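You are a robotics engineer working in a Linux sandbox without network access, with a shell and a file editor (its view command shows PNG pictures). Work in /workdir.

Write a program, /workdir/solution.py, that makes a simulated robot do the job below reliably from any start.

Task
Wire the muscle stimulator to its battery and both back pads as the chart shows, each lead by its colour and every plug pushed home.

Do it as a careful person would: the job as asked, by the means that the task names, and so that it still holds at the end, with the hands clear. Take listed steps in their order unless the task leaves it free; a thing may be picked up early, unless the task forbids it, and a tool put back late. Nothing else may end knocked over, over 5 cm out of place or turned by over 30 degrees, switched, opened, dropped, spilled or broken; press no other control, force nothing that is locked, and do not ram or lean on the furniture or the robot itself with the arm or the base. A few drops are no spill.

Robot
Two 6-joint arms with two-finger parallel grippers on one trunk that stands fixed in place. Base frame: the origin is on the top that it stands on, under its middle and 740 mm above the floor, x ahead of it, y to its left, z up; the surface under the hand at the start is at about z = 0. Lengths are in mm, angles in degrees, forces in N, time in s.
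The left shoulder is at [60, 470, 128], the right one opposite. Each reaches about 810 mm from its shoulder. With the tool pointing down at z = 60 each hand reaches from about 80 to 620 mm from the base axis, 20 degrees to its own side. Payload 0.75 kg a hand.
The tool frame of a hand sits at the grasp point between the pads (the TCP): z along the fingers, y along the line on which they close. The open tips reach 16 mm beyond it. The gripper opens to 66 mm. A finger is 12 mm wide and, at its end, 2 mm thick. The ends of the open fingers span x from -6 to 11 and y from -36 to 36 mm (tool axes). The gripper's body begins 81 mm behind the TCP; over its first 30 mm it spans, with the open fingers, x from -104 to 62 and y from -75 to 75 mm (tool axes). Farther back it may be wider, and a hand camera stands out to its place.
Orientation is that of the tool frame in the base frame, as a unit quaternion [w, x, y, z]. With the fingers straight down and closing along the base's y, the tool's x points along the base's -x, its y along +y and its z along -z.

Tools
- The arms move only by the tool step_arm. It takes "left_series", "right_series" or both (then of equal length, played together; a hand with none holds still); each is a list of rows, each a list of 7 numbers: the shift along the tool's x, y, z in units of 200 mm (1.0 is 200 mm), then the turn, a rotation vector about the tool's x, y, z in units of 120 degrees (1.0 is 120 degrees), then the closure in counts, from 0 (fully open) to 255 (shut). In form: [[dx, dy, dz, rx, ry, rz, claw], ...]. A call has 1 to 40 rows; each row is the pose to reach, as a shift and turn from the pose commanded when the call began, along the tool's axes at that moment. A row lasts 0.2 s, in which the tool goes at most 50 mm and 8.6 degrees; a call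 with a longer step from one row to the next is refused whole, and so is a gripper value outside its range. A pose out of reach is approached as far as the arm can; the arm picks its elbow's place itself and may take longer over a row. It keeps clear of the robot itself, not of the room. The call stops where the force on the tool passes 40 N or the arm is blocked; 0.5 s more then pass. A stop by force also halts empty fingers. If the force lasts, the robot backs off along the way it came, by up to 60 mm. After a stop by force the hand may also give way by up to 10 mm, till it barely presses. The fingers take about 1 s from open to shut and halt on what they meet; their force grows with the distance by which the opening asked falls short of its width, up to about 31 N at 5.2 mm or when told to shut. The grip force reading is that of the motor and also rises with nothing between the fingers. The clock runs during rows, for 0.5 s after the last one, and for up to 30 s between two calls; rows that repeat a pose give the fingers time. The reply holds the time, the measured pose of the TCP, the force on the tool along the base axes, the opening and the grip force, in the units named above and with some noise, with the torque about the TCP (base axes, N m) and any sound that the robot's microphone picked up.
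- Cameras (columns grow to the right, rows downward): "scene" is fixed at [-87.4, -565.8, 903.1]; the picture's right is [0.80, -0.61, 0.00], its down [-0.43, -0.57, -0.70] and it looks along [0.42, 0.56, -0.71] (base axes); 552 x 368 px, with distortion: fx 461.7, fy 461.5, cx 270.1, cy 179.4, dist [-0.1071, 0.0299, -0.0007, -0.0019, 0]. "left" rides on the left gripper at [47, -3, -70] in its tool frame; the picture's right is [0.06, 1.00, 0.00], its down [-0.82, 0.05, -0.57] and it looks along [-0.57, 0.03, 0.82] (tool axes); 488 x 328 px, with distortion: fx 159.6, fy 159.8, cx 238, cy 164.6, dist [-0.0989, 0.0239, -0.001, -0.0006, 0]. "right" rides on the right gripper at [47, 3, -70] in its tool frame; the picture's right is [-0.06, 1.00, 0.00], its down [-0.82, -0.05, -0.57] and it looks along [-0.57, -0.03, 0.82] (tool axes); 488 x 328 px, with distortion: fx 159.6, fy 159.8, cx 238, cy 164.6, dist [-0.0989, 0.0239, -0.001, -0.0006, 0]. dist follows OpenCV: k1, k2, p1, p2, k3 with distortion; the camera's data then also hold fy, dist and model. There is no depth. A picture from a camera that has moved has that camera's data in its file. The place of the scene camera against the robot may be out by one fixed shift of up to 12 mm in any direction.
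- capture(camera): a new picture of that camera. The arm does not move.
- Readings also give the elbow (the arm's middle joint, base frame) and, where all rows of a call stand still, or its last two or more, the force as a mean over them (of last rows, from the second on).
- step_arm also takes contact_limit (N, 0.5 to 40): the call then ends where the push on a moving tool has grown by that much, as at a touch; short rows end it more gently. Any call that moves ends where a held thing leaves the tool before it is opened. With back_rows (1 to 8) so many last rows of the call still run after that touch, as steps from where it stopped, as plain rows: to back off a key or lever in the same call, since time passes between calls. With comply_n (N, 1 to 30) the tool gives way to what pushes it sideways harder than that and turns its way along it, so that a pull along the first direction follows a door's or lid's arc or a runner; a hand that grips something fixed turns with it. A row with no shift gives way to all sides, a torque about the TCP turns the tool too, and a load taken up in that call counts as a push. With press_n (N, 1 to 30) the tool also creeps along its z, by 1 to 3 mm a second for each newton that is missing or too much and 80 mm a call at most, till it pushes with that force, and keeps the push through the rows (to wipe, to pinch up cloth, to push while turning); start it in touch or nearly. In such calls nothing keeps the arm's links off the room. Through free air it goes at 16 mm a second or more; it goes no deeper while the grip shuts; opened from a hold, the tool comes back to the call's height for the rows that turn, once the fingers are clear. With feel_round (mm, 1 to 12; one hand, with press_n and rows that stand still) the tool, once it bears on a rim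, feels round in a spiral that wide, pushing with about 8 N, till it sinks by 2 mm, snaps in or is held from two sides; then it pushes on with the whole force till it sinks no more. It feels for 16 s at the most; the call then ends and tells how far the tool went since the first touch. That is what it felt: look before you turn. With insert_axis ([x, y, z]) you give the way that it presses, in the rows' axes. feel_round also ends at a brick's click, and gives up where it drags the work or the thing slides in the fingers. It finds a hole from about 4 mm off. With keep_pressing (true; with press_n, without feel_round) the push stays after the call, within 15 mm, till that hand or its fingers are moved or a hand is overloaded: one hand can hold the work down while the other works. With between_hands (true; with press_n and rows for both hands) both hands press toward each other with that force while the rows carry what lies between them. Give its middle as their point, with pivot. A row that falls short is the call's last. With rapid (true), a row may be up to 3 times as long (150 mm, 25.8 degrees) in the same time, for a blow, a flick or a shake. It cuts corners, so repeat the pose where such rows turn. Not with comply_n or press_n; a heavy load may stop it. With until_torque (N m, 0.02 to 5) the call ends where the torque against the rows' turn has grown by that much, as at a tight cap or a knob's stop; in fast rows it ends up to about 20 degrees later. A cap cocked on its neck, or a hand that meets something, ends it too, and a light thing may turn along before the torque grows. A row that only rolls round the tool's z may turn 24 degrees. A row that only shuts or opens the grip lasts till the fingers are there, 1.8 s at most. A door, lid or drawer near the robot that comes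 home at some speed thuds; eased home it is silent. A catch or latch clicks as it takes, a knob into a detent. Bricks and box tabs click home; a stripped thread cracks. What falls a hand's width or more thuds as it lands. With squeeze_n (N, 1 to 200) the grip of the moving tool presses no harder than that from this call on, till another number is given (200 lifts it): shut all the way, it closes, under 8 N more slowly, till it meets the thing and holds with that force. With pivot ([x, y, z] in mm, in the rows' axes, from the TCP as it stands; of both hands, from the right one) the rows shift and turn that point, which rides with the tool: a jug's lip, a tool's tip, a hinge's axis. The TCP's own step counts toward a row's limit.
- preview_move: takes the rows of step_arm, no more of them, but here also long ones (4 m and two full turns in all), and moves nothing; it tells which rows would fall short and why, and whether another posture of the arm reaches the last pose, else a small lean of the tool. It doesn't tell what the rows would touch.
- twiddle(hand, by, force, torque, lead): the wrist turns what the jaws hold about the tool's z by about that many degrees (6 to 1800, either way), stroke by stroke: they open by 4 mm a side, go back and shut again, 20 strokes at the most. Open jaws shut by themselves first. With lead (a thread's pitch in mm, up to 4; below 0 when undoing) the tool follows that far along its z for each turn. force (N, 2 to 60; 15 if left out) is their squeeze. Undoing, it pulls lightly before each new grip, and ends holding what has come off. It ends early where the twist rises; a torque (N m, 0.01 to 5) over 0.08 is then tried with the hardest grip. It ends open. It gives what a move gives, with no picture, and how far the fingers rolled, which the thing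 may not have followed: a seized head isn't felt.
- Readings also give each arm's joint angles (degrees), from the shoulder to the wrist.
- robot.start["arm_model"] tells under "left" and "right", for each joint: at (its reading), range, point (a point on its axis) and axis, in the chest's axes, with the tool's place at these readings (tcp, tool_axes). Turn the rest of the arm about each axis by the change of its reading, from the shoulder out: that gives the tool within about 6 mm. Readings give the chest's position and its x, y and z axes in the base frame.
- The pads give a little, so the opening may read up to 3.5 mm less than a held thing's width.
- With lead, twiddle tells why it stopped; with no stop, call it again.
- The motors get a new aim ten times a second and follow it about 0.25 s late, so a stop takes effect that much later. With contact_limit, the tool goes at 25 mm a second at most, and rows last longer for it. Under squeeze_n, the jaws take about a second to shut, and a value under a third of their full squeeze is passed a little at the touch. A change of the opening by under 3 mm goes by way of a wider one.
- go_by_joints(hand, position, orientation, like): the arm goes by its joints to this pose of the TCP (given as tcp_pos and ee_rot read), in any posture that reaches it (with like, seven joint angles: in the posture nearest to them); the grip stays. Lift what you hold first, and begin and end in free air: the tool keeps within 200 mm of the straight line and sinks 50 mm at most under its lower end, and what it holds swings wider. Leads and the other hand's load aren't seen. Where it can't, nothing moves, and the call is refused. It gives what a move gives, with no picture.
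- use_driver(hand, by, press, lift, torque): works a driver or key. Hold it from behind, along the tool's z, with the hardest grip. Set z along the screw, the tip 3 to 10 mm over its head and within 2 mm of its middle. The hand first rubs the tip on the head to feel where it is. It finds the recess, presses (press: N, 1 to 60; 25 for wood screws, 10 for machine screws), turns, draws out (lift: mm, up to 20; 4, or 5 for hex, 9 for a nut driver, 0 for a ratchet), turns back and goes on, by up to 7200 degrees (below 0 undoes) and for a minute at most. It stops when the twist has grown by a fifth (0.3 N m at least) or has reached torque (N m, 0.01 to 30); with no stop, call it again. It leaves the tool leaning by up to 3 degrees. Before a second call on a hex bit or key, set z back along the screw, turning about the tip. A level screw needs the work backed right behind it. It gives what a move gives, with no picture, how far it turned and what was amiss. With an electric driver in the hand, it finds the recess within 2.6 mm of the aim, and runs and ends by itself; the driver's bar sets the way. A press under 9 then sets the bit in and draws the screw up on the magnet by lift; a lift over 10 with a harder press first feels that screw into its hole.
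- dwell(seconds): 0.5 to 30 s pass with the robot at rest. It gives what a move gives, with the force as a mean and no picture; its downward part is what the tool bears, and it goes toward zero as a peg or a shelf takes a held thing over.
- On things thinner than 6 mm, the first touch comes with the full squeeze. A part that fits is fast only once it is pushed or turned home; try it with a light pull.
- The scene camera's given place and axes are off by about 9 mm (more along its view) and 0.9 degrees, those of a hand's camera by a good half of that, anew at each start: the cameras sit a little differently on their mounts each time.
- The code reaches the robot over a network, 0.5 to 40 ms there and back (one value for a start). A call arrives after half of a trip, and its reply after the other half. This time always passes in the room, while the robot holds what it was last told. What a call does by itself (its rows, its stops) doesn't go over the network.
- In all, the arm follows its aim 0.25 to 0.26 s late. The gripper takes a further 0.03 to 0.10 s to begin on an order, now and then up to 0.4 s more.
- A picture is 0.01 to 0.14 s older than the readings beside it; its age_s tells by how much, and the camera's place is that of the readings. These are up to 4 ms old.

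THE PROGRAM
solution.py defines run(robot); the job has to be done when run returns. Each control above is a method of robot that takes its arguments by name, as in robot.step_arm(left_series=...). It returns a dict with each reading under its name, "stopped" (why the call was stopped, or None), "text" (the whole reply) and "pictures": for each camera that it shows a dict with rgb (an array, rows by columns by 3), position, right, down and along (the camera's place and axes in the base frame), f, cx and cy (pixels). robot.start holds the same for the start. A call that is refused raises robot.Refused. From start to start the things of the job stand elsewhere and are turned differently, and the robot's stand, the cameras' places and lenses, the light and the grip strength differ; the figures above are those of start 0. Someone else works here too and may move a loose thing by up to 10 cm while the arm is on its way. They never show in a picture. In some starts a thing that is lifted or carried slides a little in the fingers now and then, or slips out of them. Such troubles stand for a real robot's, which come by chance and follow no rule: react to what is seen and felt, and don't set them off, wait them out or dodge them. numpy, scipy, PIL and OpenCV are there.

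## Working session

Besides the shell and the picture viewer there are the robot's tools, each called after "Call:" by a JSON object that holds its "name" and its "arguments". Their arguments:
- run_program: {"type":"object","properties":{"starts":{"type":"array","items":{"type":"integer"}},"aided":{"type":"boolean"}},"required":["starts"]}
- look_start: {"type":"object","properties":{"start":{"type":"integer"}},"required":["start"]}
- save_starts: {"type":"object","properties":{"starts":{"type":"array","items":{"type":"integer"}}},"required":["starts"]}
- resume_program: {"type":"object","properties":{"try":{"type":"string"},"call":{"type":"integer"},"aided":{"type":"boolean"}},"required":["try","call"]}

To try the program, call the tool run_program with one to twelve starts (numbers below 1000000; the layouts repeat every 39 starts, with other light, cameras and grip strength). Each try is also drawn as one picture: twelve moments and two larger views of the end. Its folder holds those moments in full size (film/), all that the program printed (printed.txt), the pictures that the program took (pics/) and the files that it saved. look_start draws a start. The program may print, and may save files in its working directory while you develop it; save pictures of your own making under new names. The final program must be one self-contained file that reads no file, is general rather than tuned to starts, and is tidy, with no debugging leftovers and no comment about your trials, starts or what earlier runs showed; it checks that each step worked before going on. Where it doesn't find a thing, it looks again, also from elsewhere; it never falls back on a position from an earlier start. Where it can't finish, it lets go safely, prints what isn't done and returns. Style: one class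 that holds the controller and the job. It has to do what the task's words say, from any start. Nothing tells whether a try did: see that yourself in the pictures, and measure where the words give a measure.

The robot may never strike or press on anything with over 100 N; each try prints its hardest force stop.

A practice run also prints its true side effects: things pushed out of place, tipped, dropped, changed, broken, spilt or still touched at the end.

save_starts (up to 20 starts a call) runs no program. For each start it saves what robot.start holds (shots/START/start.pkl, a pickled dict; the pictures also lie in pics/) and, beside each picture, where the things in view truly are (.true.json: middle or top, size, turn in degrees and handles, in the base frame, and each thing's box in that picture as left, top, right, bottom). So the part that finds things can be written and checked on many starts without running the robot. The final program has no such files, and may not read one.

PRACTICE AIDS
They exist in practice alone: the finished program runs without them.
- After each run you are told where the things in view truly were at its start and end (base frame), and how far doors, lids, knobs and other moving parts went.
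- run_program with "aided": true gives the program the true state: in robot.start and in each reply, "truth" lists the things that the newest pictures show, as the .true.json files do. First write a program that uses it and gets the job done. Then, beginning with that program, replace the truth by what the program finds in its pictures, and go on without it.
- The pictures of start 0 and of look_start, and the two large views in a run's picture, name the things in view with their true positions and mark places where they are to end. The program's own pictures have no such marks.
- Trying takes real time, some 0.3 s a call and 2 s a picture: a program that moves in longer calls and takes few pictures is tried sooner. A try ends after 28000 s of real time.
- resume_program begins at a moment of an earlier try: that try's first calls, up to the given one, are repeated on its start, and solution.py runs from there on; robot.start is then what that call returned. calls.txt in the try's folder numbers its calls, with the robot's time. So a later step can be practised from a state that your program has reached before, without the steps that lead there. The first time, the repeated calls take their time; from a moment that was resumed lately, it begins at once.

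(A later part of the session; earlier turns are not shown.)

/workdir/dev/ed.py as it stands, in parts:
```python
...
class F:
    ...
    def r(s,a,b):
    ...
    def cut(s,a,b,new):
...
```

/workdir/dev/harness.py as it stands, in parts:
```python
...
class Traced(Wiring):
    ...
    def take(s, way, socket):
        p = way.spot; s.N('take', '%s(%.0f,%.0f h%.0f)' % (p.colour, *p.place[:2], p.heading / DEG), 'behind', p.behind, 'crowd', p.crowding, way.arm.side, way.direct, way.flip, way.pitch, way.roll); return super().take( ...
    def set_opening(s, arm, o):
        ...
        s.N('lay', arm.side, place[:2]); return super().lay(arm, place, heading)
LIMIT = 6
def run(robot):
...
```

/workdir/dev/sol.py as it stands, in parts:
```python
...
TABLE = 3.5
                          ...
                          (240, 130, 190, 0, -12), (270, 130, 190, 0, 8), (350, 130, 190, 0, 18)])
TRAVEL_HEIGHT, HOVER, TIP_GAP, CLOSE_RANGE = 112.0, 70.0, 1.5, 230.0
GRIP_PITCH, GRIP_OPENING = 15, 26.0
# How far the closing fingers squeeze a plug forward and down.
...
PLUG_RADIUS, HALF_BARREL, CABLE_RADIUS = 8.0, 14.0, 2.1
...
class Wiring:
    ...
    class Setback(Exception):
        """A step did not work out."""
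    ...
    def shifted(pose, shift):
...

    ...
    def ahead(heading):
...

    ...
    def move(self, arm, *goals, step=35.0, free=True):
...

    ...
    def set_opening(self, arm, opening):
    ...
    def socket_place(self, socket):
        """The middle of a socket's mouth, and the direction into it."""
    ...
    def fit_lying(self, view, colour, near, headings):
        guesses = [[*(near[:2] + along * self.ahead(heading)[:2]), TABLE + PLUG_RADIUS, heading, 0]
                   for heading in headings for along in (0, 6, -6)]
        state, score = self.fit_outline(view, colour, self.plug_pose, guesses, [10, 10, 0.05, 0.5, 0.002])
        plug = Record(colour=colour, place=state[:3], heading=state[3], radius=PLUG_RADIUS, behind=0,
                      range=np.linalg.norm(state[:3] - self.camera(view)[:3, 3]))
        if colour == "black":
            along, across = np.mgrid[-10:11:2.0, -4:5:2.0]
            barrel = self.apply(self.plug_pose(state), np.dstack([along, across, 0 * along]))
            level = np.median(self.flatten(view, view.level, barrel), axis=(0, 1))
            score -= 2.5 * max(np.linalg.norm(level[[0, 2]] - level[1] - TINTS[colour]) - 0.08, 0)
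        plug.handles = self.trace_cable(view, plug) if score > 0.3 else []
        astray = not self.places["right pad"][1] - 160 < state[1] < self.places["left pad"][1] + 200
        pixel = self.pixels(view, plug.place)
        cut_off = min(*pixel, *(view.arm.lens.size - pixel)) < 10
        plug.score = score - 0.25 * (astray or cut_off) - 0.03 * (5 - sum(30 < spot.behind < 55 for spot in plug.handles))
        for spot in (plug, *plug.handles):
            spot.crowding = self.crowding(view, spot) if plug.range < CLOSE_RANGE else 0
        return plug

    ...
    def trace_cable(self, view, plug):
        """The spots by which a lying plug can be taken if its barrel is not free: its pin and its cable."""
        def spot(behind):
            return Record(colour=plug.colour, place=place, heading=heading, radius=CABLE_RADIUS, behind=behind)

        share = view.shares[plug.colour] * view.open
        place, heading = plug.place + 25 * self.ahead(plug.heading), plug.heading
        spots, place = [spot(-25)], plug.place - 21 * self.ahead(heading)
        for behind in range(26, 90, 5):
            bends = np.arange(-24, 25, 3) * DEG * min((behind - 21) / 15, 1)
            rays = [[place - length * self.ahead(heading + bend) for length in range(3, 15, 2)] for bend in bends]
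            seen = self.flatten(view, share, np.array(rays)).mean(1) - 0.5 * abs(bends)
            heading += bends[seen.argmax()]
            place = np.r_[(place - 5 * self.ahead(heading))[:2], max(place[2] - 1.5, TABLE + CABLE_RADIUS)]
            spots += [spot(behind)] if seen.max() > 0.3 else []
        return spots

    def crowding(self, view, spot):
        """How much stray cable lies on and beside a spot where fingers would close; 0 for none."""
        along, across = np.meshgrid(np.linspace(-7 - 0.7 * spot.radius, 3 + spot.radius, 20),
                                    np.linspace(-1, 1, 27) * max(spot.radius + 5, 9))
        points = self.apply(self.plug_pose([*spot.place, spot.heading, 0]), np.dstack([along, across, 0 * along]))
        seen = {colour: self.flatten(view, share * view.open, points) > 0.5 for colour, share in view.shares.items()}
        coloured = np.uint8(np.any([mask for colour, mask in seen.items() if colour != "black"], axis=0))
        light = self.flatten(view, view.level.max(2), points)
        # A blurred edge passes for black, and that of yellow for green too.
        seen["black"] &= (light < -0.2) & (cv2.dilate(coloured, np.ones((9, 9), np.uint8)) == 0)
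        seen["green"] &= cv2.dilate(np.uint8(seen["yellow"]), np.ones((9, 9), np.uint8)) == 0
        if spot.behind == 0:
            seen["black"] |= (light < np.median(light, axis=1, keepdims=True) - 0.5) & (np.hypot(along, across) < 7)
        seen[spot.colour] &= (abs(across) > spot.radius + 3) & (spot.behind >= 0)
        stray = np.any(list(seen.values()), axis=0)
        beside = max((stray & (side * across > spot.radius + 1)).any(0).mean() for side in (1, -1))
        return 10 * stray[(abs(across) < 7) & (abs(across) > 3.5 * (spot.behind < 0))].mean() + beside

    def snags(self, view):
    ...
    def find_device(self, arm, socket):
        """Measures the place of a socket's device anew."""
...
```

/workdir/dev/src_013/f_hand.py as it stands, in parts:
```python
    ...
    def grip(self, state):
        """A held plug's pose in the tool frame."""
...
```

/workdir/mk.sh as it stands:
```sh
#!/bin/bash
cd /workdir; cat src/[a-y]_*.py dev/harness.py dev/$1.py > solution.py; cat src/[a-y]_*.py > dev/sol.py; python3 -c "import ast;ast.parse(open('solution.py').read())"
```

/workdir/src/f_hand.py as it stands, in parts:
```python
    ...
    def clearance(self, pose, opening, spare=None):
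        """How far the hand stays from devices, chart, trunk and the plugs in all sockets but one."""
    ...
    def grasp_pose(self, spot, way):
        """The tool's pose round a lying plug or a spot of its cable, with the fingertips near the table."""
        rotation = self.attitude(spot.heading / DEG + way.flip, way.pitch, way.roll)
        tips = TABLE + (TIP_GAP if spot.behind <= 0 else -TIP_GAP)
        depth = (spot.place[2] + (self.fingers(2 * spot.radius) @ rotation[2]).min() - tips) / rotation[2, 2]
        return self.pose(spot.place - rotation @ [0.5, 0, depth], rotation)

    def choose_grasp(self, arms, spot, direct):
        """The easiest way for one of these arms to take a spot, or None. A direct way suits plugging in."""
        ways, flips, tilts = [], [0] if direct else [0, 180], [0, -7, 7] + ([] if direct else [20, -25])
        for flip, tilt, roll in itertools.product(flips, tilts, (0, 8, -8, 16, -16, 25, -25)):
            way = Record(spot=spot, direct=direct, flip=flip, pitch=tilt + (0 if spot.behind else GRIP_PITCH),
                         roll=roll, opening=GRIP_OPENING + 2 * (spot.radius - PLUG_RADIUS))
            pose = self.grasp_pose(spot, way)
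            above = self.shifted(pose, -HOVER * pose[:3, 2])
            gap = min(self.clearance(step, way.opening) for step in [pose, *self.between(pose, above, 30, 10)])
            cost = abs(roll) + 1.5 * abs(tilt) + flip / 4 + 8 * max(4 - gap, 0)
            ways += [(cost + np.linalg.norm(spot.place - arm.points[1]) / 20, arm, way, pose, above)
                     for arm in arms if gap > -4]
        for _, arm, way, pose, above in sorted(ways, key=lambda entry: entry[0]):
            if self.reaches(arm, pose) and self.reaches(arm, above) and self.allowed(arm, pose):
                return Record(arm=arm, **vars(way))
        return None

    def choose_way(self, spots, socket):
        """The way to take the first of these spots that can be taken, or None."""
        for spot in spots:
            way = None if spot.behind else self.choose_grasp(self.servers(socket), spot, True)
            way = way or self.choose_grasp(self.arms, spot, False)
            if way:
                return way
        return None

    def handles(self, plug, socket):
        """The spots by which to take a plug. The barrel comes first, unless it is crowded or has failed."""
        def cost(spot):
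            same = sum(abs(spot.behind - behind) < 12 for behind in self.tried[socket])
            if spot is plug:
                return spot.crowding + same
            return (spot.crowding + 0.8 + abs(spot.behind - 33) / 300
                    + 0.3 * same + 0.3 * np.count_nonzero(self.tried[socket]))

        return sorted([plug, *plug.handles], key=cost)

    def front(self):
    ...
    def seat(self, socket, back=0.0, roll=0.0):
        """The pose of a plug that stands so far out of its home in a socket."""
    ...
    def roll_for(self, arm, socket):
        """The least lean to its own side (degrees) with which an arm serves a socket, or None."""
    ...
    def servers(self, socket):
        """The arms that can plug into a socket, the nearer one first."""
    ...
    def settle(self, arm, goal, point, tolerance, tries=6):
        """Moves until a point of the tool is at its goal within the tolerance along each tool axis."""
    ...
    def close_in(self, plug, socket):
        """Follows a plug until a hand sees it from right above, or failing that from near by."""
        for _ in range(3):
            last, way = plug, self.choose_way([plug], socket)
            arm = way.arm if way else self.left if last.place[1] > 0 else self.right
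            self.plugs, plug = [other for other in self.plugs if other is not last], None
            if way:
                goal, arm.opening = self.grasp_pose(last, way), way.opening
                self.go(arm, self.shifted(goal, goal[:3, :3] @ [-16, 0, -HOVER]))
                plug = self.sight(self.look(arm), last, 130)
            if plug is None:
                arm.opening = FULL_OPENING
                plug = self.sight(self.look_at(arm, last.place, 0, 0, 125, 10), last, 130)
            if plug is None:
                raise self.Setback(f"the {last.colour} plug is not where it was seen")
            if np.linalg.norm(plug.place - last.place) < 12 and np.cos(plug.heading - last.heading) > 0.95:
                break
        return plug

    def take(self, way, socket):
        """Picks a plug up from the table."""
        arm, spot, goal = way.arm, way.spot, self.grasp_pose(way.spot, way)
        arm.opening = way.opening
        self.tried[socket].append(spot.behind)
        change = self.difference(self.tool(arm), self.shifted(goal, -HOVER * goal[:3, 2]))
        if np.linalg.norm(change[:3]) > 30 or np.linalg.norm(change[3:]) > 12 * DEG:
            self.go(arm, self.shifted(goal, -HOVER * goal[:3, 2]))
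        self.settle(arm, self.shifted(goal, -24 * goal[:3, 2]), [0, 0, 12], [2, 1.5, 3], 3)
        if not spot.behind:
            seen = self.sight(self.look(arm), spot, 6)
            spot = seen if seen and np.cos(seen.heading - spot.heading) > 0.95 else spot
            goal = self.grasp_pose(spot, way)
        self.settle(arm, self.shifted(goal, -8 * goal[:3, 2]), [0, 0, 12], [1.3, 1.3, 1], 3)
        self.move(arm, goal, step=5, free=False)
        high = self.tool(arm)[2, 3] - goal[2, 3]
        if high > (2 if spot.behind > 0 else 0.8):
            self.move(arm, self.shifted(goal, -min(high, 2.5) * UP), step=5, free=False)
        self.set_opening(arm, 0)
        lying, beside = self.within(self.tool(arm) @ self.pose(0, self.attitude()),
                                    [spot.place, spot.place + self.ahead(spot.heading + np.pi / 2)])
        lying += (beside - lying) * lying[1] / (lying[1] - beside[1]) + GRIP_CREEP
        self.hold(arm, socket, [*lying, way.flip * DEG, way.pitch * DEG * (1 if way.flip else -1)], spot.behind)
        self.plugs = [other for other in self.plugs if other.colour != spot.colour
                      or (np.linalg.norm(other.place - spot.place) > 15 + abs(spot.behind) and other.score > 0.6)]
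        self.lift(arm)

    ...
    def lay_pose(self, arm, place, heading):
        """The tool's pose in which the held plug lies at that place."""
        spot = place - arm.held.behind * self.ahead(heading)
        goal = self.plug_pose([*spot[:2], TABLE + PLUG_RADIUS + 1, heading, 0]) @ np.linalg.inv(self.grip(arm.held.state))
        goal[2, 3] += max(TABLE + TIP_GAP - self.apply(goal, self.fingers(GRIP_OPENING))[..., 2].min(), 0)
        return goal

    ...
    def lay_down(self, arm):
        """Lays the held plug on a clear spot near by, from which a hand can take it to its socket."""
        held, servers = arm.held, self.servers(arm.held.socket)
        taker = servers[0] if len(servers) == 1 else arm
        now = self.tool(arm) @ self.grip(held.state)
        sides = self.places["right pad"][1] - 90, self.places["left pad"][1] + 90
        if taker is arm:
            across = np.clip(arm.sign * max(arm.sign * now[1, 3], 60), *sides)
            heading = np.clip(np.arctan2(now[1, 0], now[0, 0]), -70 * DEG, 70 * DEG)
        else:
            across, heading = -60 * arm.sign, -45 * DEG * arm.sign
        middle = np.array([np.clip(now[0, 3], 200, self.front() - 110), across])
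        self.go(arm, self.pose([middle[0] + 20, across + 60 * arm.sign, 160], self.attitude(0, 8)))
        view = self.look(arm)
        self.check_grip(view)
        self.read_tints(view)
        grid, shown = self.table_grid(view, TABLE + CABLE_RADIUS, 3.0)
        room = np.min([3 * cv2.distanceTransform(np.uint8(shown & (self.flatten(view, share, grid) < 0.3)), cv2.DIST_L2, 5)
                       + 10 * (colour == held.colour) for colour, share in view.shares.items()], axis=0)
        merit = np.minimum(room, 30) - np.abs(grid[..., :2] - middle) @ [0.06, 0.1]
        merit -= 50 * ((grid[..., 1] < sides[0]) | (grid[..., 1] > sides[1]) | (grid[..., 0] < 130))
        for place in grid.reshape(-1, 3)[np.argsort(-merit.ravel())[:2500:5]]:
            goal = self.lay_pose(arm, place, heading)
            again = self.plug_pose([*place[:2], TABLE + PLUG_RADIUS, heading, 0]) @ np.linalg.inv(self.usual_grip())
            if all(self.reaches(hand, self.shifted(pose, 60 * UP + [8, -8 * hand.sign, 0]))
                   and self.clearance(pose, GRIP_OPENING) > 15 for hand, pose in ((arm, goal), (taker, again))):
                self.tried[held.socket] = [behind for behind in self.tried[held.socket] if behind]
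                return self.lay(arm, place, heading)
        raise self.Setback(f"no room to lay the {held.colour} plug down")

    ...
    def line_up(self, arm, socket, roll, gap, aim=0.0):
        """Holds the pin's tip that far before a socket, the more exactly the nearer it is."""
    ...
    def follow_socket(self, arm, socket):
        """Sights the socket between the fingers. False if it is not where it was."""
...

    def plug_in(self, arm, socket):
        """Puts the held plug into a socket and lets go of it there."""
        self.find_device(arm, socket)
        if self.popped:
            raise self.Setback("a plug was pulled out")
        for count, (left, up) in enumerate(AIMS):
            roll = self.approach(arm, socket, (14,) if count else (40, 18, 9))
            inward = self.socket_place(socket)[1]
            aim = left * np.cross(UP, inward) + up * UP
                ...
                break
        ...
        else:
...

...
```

View /workdir/v/a.png

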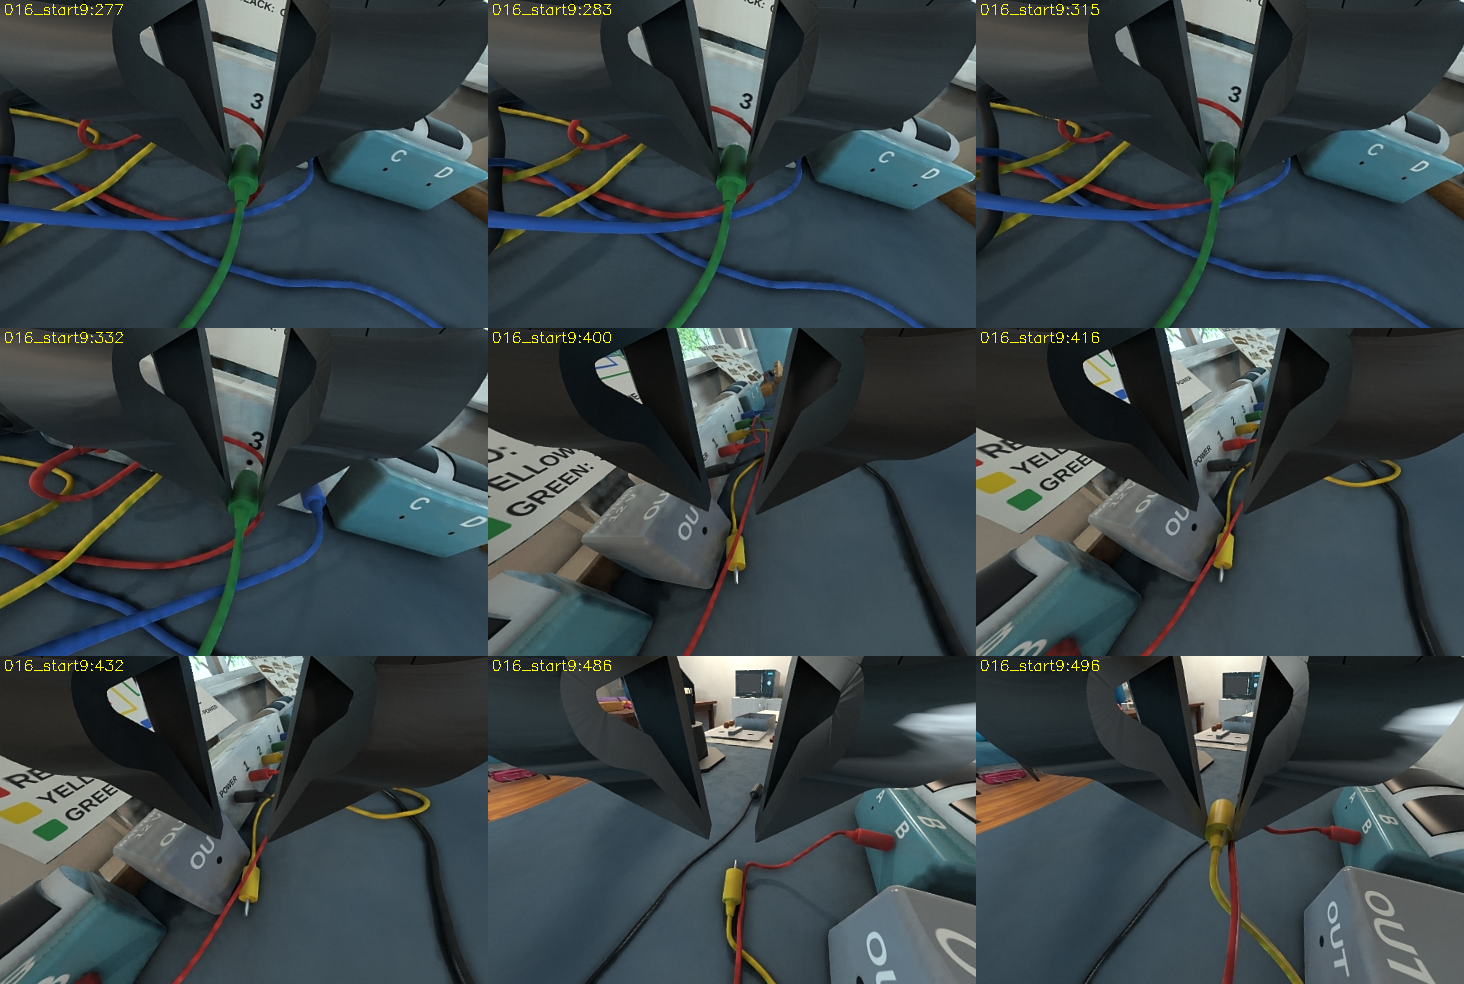

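```bash
cd /workdir/dev; cat x4.py; cat ed.py; cat > e.py <<'EOF'
from ed import F
F('a').r('TRAVEL_HEIGHT, HOVER, TIP_GAP, CLOSE_RANGE = 112.0, 70.0, 1.5, 230.0\n',
'''TRAVEL_HEIGHT, HOVER, CLOSE_RANGE = 112.0, 70.0, 230.0
# The parts by which a lying plug can be taken: how high over the table the fingertips close on each, and
# how crowded the barrel must be for it to be chosen. Only a plug that is held by its barrel is plugged in.
TIP_GAPS = {"barrel": 1.5, "top": 4.0, "pin": 3.5, "cable": -1.5}
HANDICAPS = {"barrel": 0.0, "top": 0.55, "pin": 1.0, "cable": 0.8}
''')
F('e').r('''heading=state[3], radius=PLUG_RADIUS, behind=0,
                      range=''','''heading=state[3], radius=PLUG_RADIUS, part="barrel",
                      behind=0, range=''').r('''if its barrel is not free: its pin and its cable."""
        def spot(behind):
            return Record(colour=plug.colour, place=place, heading=heading, radius=CABLE_RADIUS, behind=behind)

        share = view.shares[plug.colour] * view.open
        place, heading = plug.place + 25 * self.ahead(plug.heading), plug.heading
        spots, place = [spot(-25)], plug.place - 21 * self.ahead(heading)
''','''if its barrel is not free: its top, pin and cable."""
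        def spot(part, place, behind, radius=CABLE_RADIUS):
            return Record(colour=plug.colour, part=part, place=place, heading=heading, radius=radius, behind=behind)

        share, heading = view.shares[plug.colour] * view.open, plug.heading
        spots = [spot("top", plug.place, 0, PLUG_RADIUS), spot("pin", plug.place + 25 * self.ahead(heading), -25)]
        place = plug.place - 21 * self.ahead(heading)
''').r('[spot(behind)] if','[spot("cable", place, behind)] if').r('''        beside = max((stray & (side * across > spot.radius + 1)).any(0).mean() for side in (1, -1))
        return 10 * stray[(abs(across) < 7) & (abs(across) > 3.5 * (spot.behind < 0))].mean() + beside
''','''        beside = [(stray & (side * across > spot.radius + 1)).any(0).mean() for side in (1, -1)]
        over = stray[(abs(across) < 7) & (abs(across) > 3.5 * (spot.part == "pin"))].mean()
        return 2 * over + min(5 * min(beside), 1) if spot.part == "top" else 10 * over + max(beside)
''')
F('f').r('TABLE + (TIP_GAP if spot.behind <= 0 else -TIP_GAP)','TABLE + TIP_GAPS[spot.part]'
).r('pitch=tilt + (0 if spot.behind else GRIP_PITCH)','pitch=tilt + GRIP_PITCH * (spot.part == "barrel")'
).r('way = None if spot.behind else self.choose_grasp(self.servers(socket), spot, True)','way = spot.part == "barrel" and self.choose_grasp(self.servers(socket), spot, True)'
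).cut('''            same = sum(abs(spot.behind - behind)''','''
        return sorted([plug, *plug.handles]''','''            same = [abs(spot.behind - other.behind) < 12 for other in self.tried[socket] if other.part == spot.part]
            if spot is plug:
                return spot.crowding + len(same)
            return (spot.crowding + HANDICAPS[spot.part] + abs(spot.behind - 33) / 300 * (spot.part == "cable")
                    + 0.3 * (detours + len(same) + sum(same)))

        detours = sum(spot.part != "barrel" for spot in self.tried[socket])'''
).r('''        arm.opening = way.opening
        self.tried[socket].append(spot.behind)
''','''        parting = not spot.behind and (spot.crowding > 0.2 or self.tried[socket] or spot.part == "top")
        arm.opening = 1 if parting else way.opening
        self.tried[socket].append(spot)
''').r('''        """Picks a plug up from the table."""''','''        """Picks a plug up from the table. Among cables the fingers come down shut, and part them as they open."""'''
).r('''        self.settle(arm, self.shifted(goal, -24 * goal[:3, 2]), [0, 0, 12], [2, 1.5, 3], 3)
''','''        elif parting:
            self.set_opening(arm, 1)
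        self.settle(arm, self.shifted(goal, -24 * goal[:3, 2]), [0, 0, 12], [2, 1.5, 3], 3)
''').r('''            spot = seen if seen and np.cos(seen.heading - spot.heading) > 0.95 else spot
            goal = self.grasp_pose(spot, way)
''','''            if seen and np.cos(seen.heading - spot.heading) > 0.95:
                spot.place, spot.heading = seen.place, seen.heading
                goal = self.grasp_pose(spot, way)
        if parting:
            self.move(arm, self.shifted(goal, (TIP_GAPS[spot.part] - 2 * PLUG_RADIUS - 1) * goal[:3, 2]), step=5)
            self.set_opening(arm, way.opening)
''').r('[behind for behind in self.tried[held.socket] if behind]','[spot for spot in self.tried[held.socket] if spot.part != "barrel"]'
).r('max(TABLE + TIP_GAP - self.apply','max(TABLE + 1.5 - self.apply'
).cut('''        for _ in range(3):
            roll = self.roll_for(arm, socket)
            if roll is None:''','''    def plug_in(''','''        trusted = False
        for _ in range(3):
            roll = self.roll_for(arm, socket)
            if roll is None:
                raise self.Setback(f"socket {socket} is out of reach")
            if self.clearance(self.seat(socket, 2, roll) @ np.linalg.inv(self.grip(arm.held.state)), 16) < 0:
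                raise self.Setback(f"the {arm.held.colour} plug sits askew in the fingers")
            for gap in gaps:
                self.line_up(arm, socket, roll, gap)
                if not self.follow_socket(arm, socket) and gap > 10 and not trusted:
                    break
            else:
                return roll
            # Either the device has moved, or a cable hides the socket from here.
            before = self.socket_place(socket)[0]
            self.find_device(arm, socket)
            gaps, trusted = (40, 18, 9), np.linalg.norm(self.socket_place(socket)[0] - before) < 3
        raise self.Setback(f"socket {socket} does not stay in its place")

''')
EOF
python3 e.py; cd ..; grep -n "TIP_GAP\b" src/*.py; sed -n '/def handles/,/def front/p;/def approach/,/def plug_in/p' src/f_hand.py
```

```text
def experiment(L):
    w = restore(L, '/workdir/runs/011_start21/ck_203.pkl'); a = w.right
    g = w.pose([380, -40, 60], w.attitude(0, 15)); w.go(a, g)
    for d in ([8, 0, 0], [3, 0, 0], [0, -2, 0], [0, 0, 2], [2, 0, 0]):
        g = w.shifted(g, d); w.move(a, g, step=12); out = [w.within(g, w.apply(w.tool(a), [-27, 0, 19])) - [-27, 0, 19]]
        for k in range(11):
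            time.sleep(0.05)
            T = w.told_camera(L.capture(camera='right')['pictures']['right']) @ np.linalg.inv(a.told_mount)
            T = w.forward(a, w.inverse(a, T, w.read_angles(a)) + a.offset + a.drift)
            out.append(w.within(g, w.apply(T, [-27, 0, 19])) - [-27, 0, 19])
        t = w.reading['time_s']; w.send([(a, [a.command])]); out.append(w.within(g, w.apply(w.tool(a), [-27, 0, 19])) - [-27, 0, 19])
        with np.printoptions(linewidth=200, suppress=True): print(d, w.reading['time_s'] - t - 0.7); print(np.array(out).T.round(1))
import glob
class F:
    def __init__(s,k): s.p=k if '/' in k else glob.glob('/workdir/src/%s_*.py'%k)[0]; s.s=open(s.p).read()
    def r(s,a,b):
        if a not in s.s: print('!!! NOT FOUND in',s.p,':',a[:70])
        s.s=s.s.replace(a,b); open(s.p,'w').write(s.s); return s
    def cut(s,a,b,new):
        i=s.s.index(a); j=s.s.index(b,i) if b else len(s.s); s.s=s.s[:i]+new+s.s[j:]; open(s.p,'w').write(s.s); return s
    def handles(self, plug, socket):
        """The spots by which to take a plug. The barrel comes first, unless it is crowded or has failed."""
        def cost(spot):
            same = [abs(spot.behind - other.behind) < 12 for other in self.tried[socket] if other.part == spot.part]
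            if spot is plug:
                return spot.crowding + len(same)
            return (spot.crowding + HANDICAPS[spot.part] + abs(spot.behind - 33) / 300 * (spot.part == "cable")
                    + 0.3 * (detours + len(same) + sum(same)))

        detours = sum(spot.part != "barrel" for spot in self.tried[socket])
        return sorted([plug, *plug.handles], key=cost)

    def front(self):
    def approach(self, arm, socket, gaps):
        """Brings the pin up to a socket, sighting it at each gap. Gives the hand's lean."""
        trusted = False
        for _ in range(3):
            roll = self.roll_for(arm, socket)
            if roll is None:
                raise self.Setback(f"socket {socket} is out of reach")
            if self.clearance(self.seat(socket, 2, roll) @ np.linalg.inv(self.grip(arm.held.state)), 16) < 0:
                raise self.Setback(f"the {arm.held.colour} plug sits askew in the fingers")
            for gap in gaps:
                self.line_up(arm, socket, roll, gap)
                if not self.follow_socket(arm, socket) and gap > 10 and not trusted:
                    break
            else:
                return roll
            # Either the device has moved, or a cable hides the socket from here.
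            before = self.socket_place(socket)[0]
            self.find_device(arm, socket)
            gaps, trusted = (40, 18, 9), np.linalg.norm(self.socket_place(socket)[0] - before) < 3
        raise self.Setback(f"socket {socket} does not stay in its place")

    def plug_in(self, arm, socket):
```

```bash
cd /workdir/dev; cat > x5.py <<'EOF'
class Forced(Traced):
    def handles(s, plug, socket):
        r = super().handles(plug, socket)
        return r if s.tried[socket] else sorted(r, key=lambda p: p.part != 'top')
def experiment(L):
    n = int(os.getcwd().split('start')[-1])
    (Forced if n in (22, 23) else Traced)(L).run()
EOF
sed -i "s/^LIMIT = 6/LIMIT = 12/; s/'behind', p.behind/p.part, p.behind/" harness.py; cd ..; ./mk.sh x5; rm -rf runs/00[1-9]_start*/ck_*
```

```text
(no output)
```

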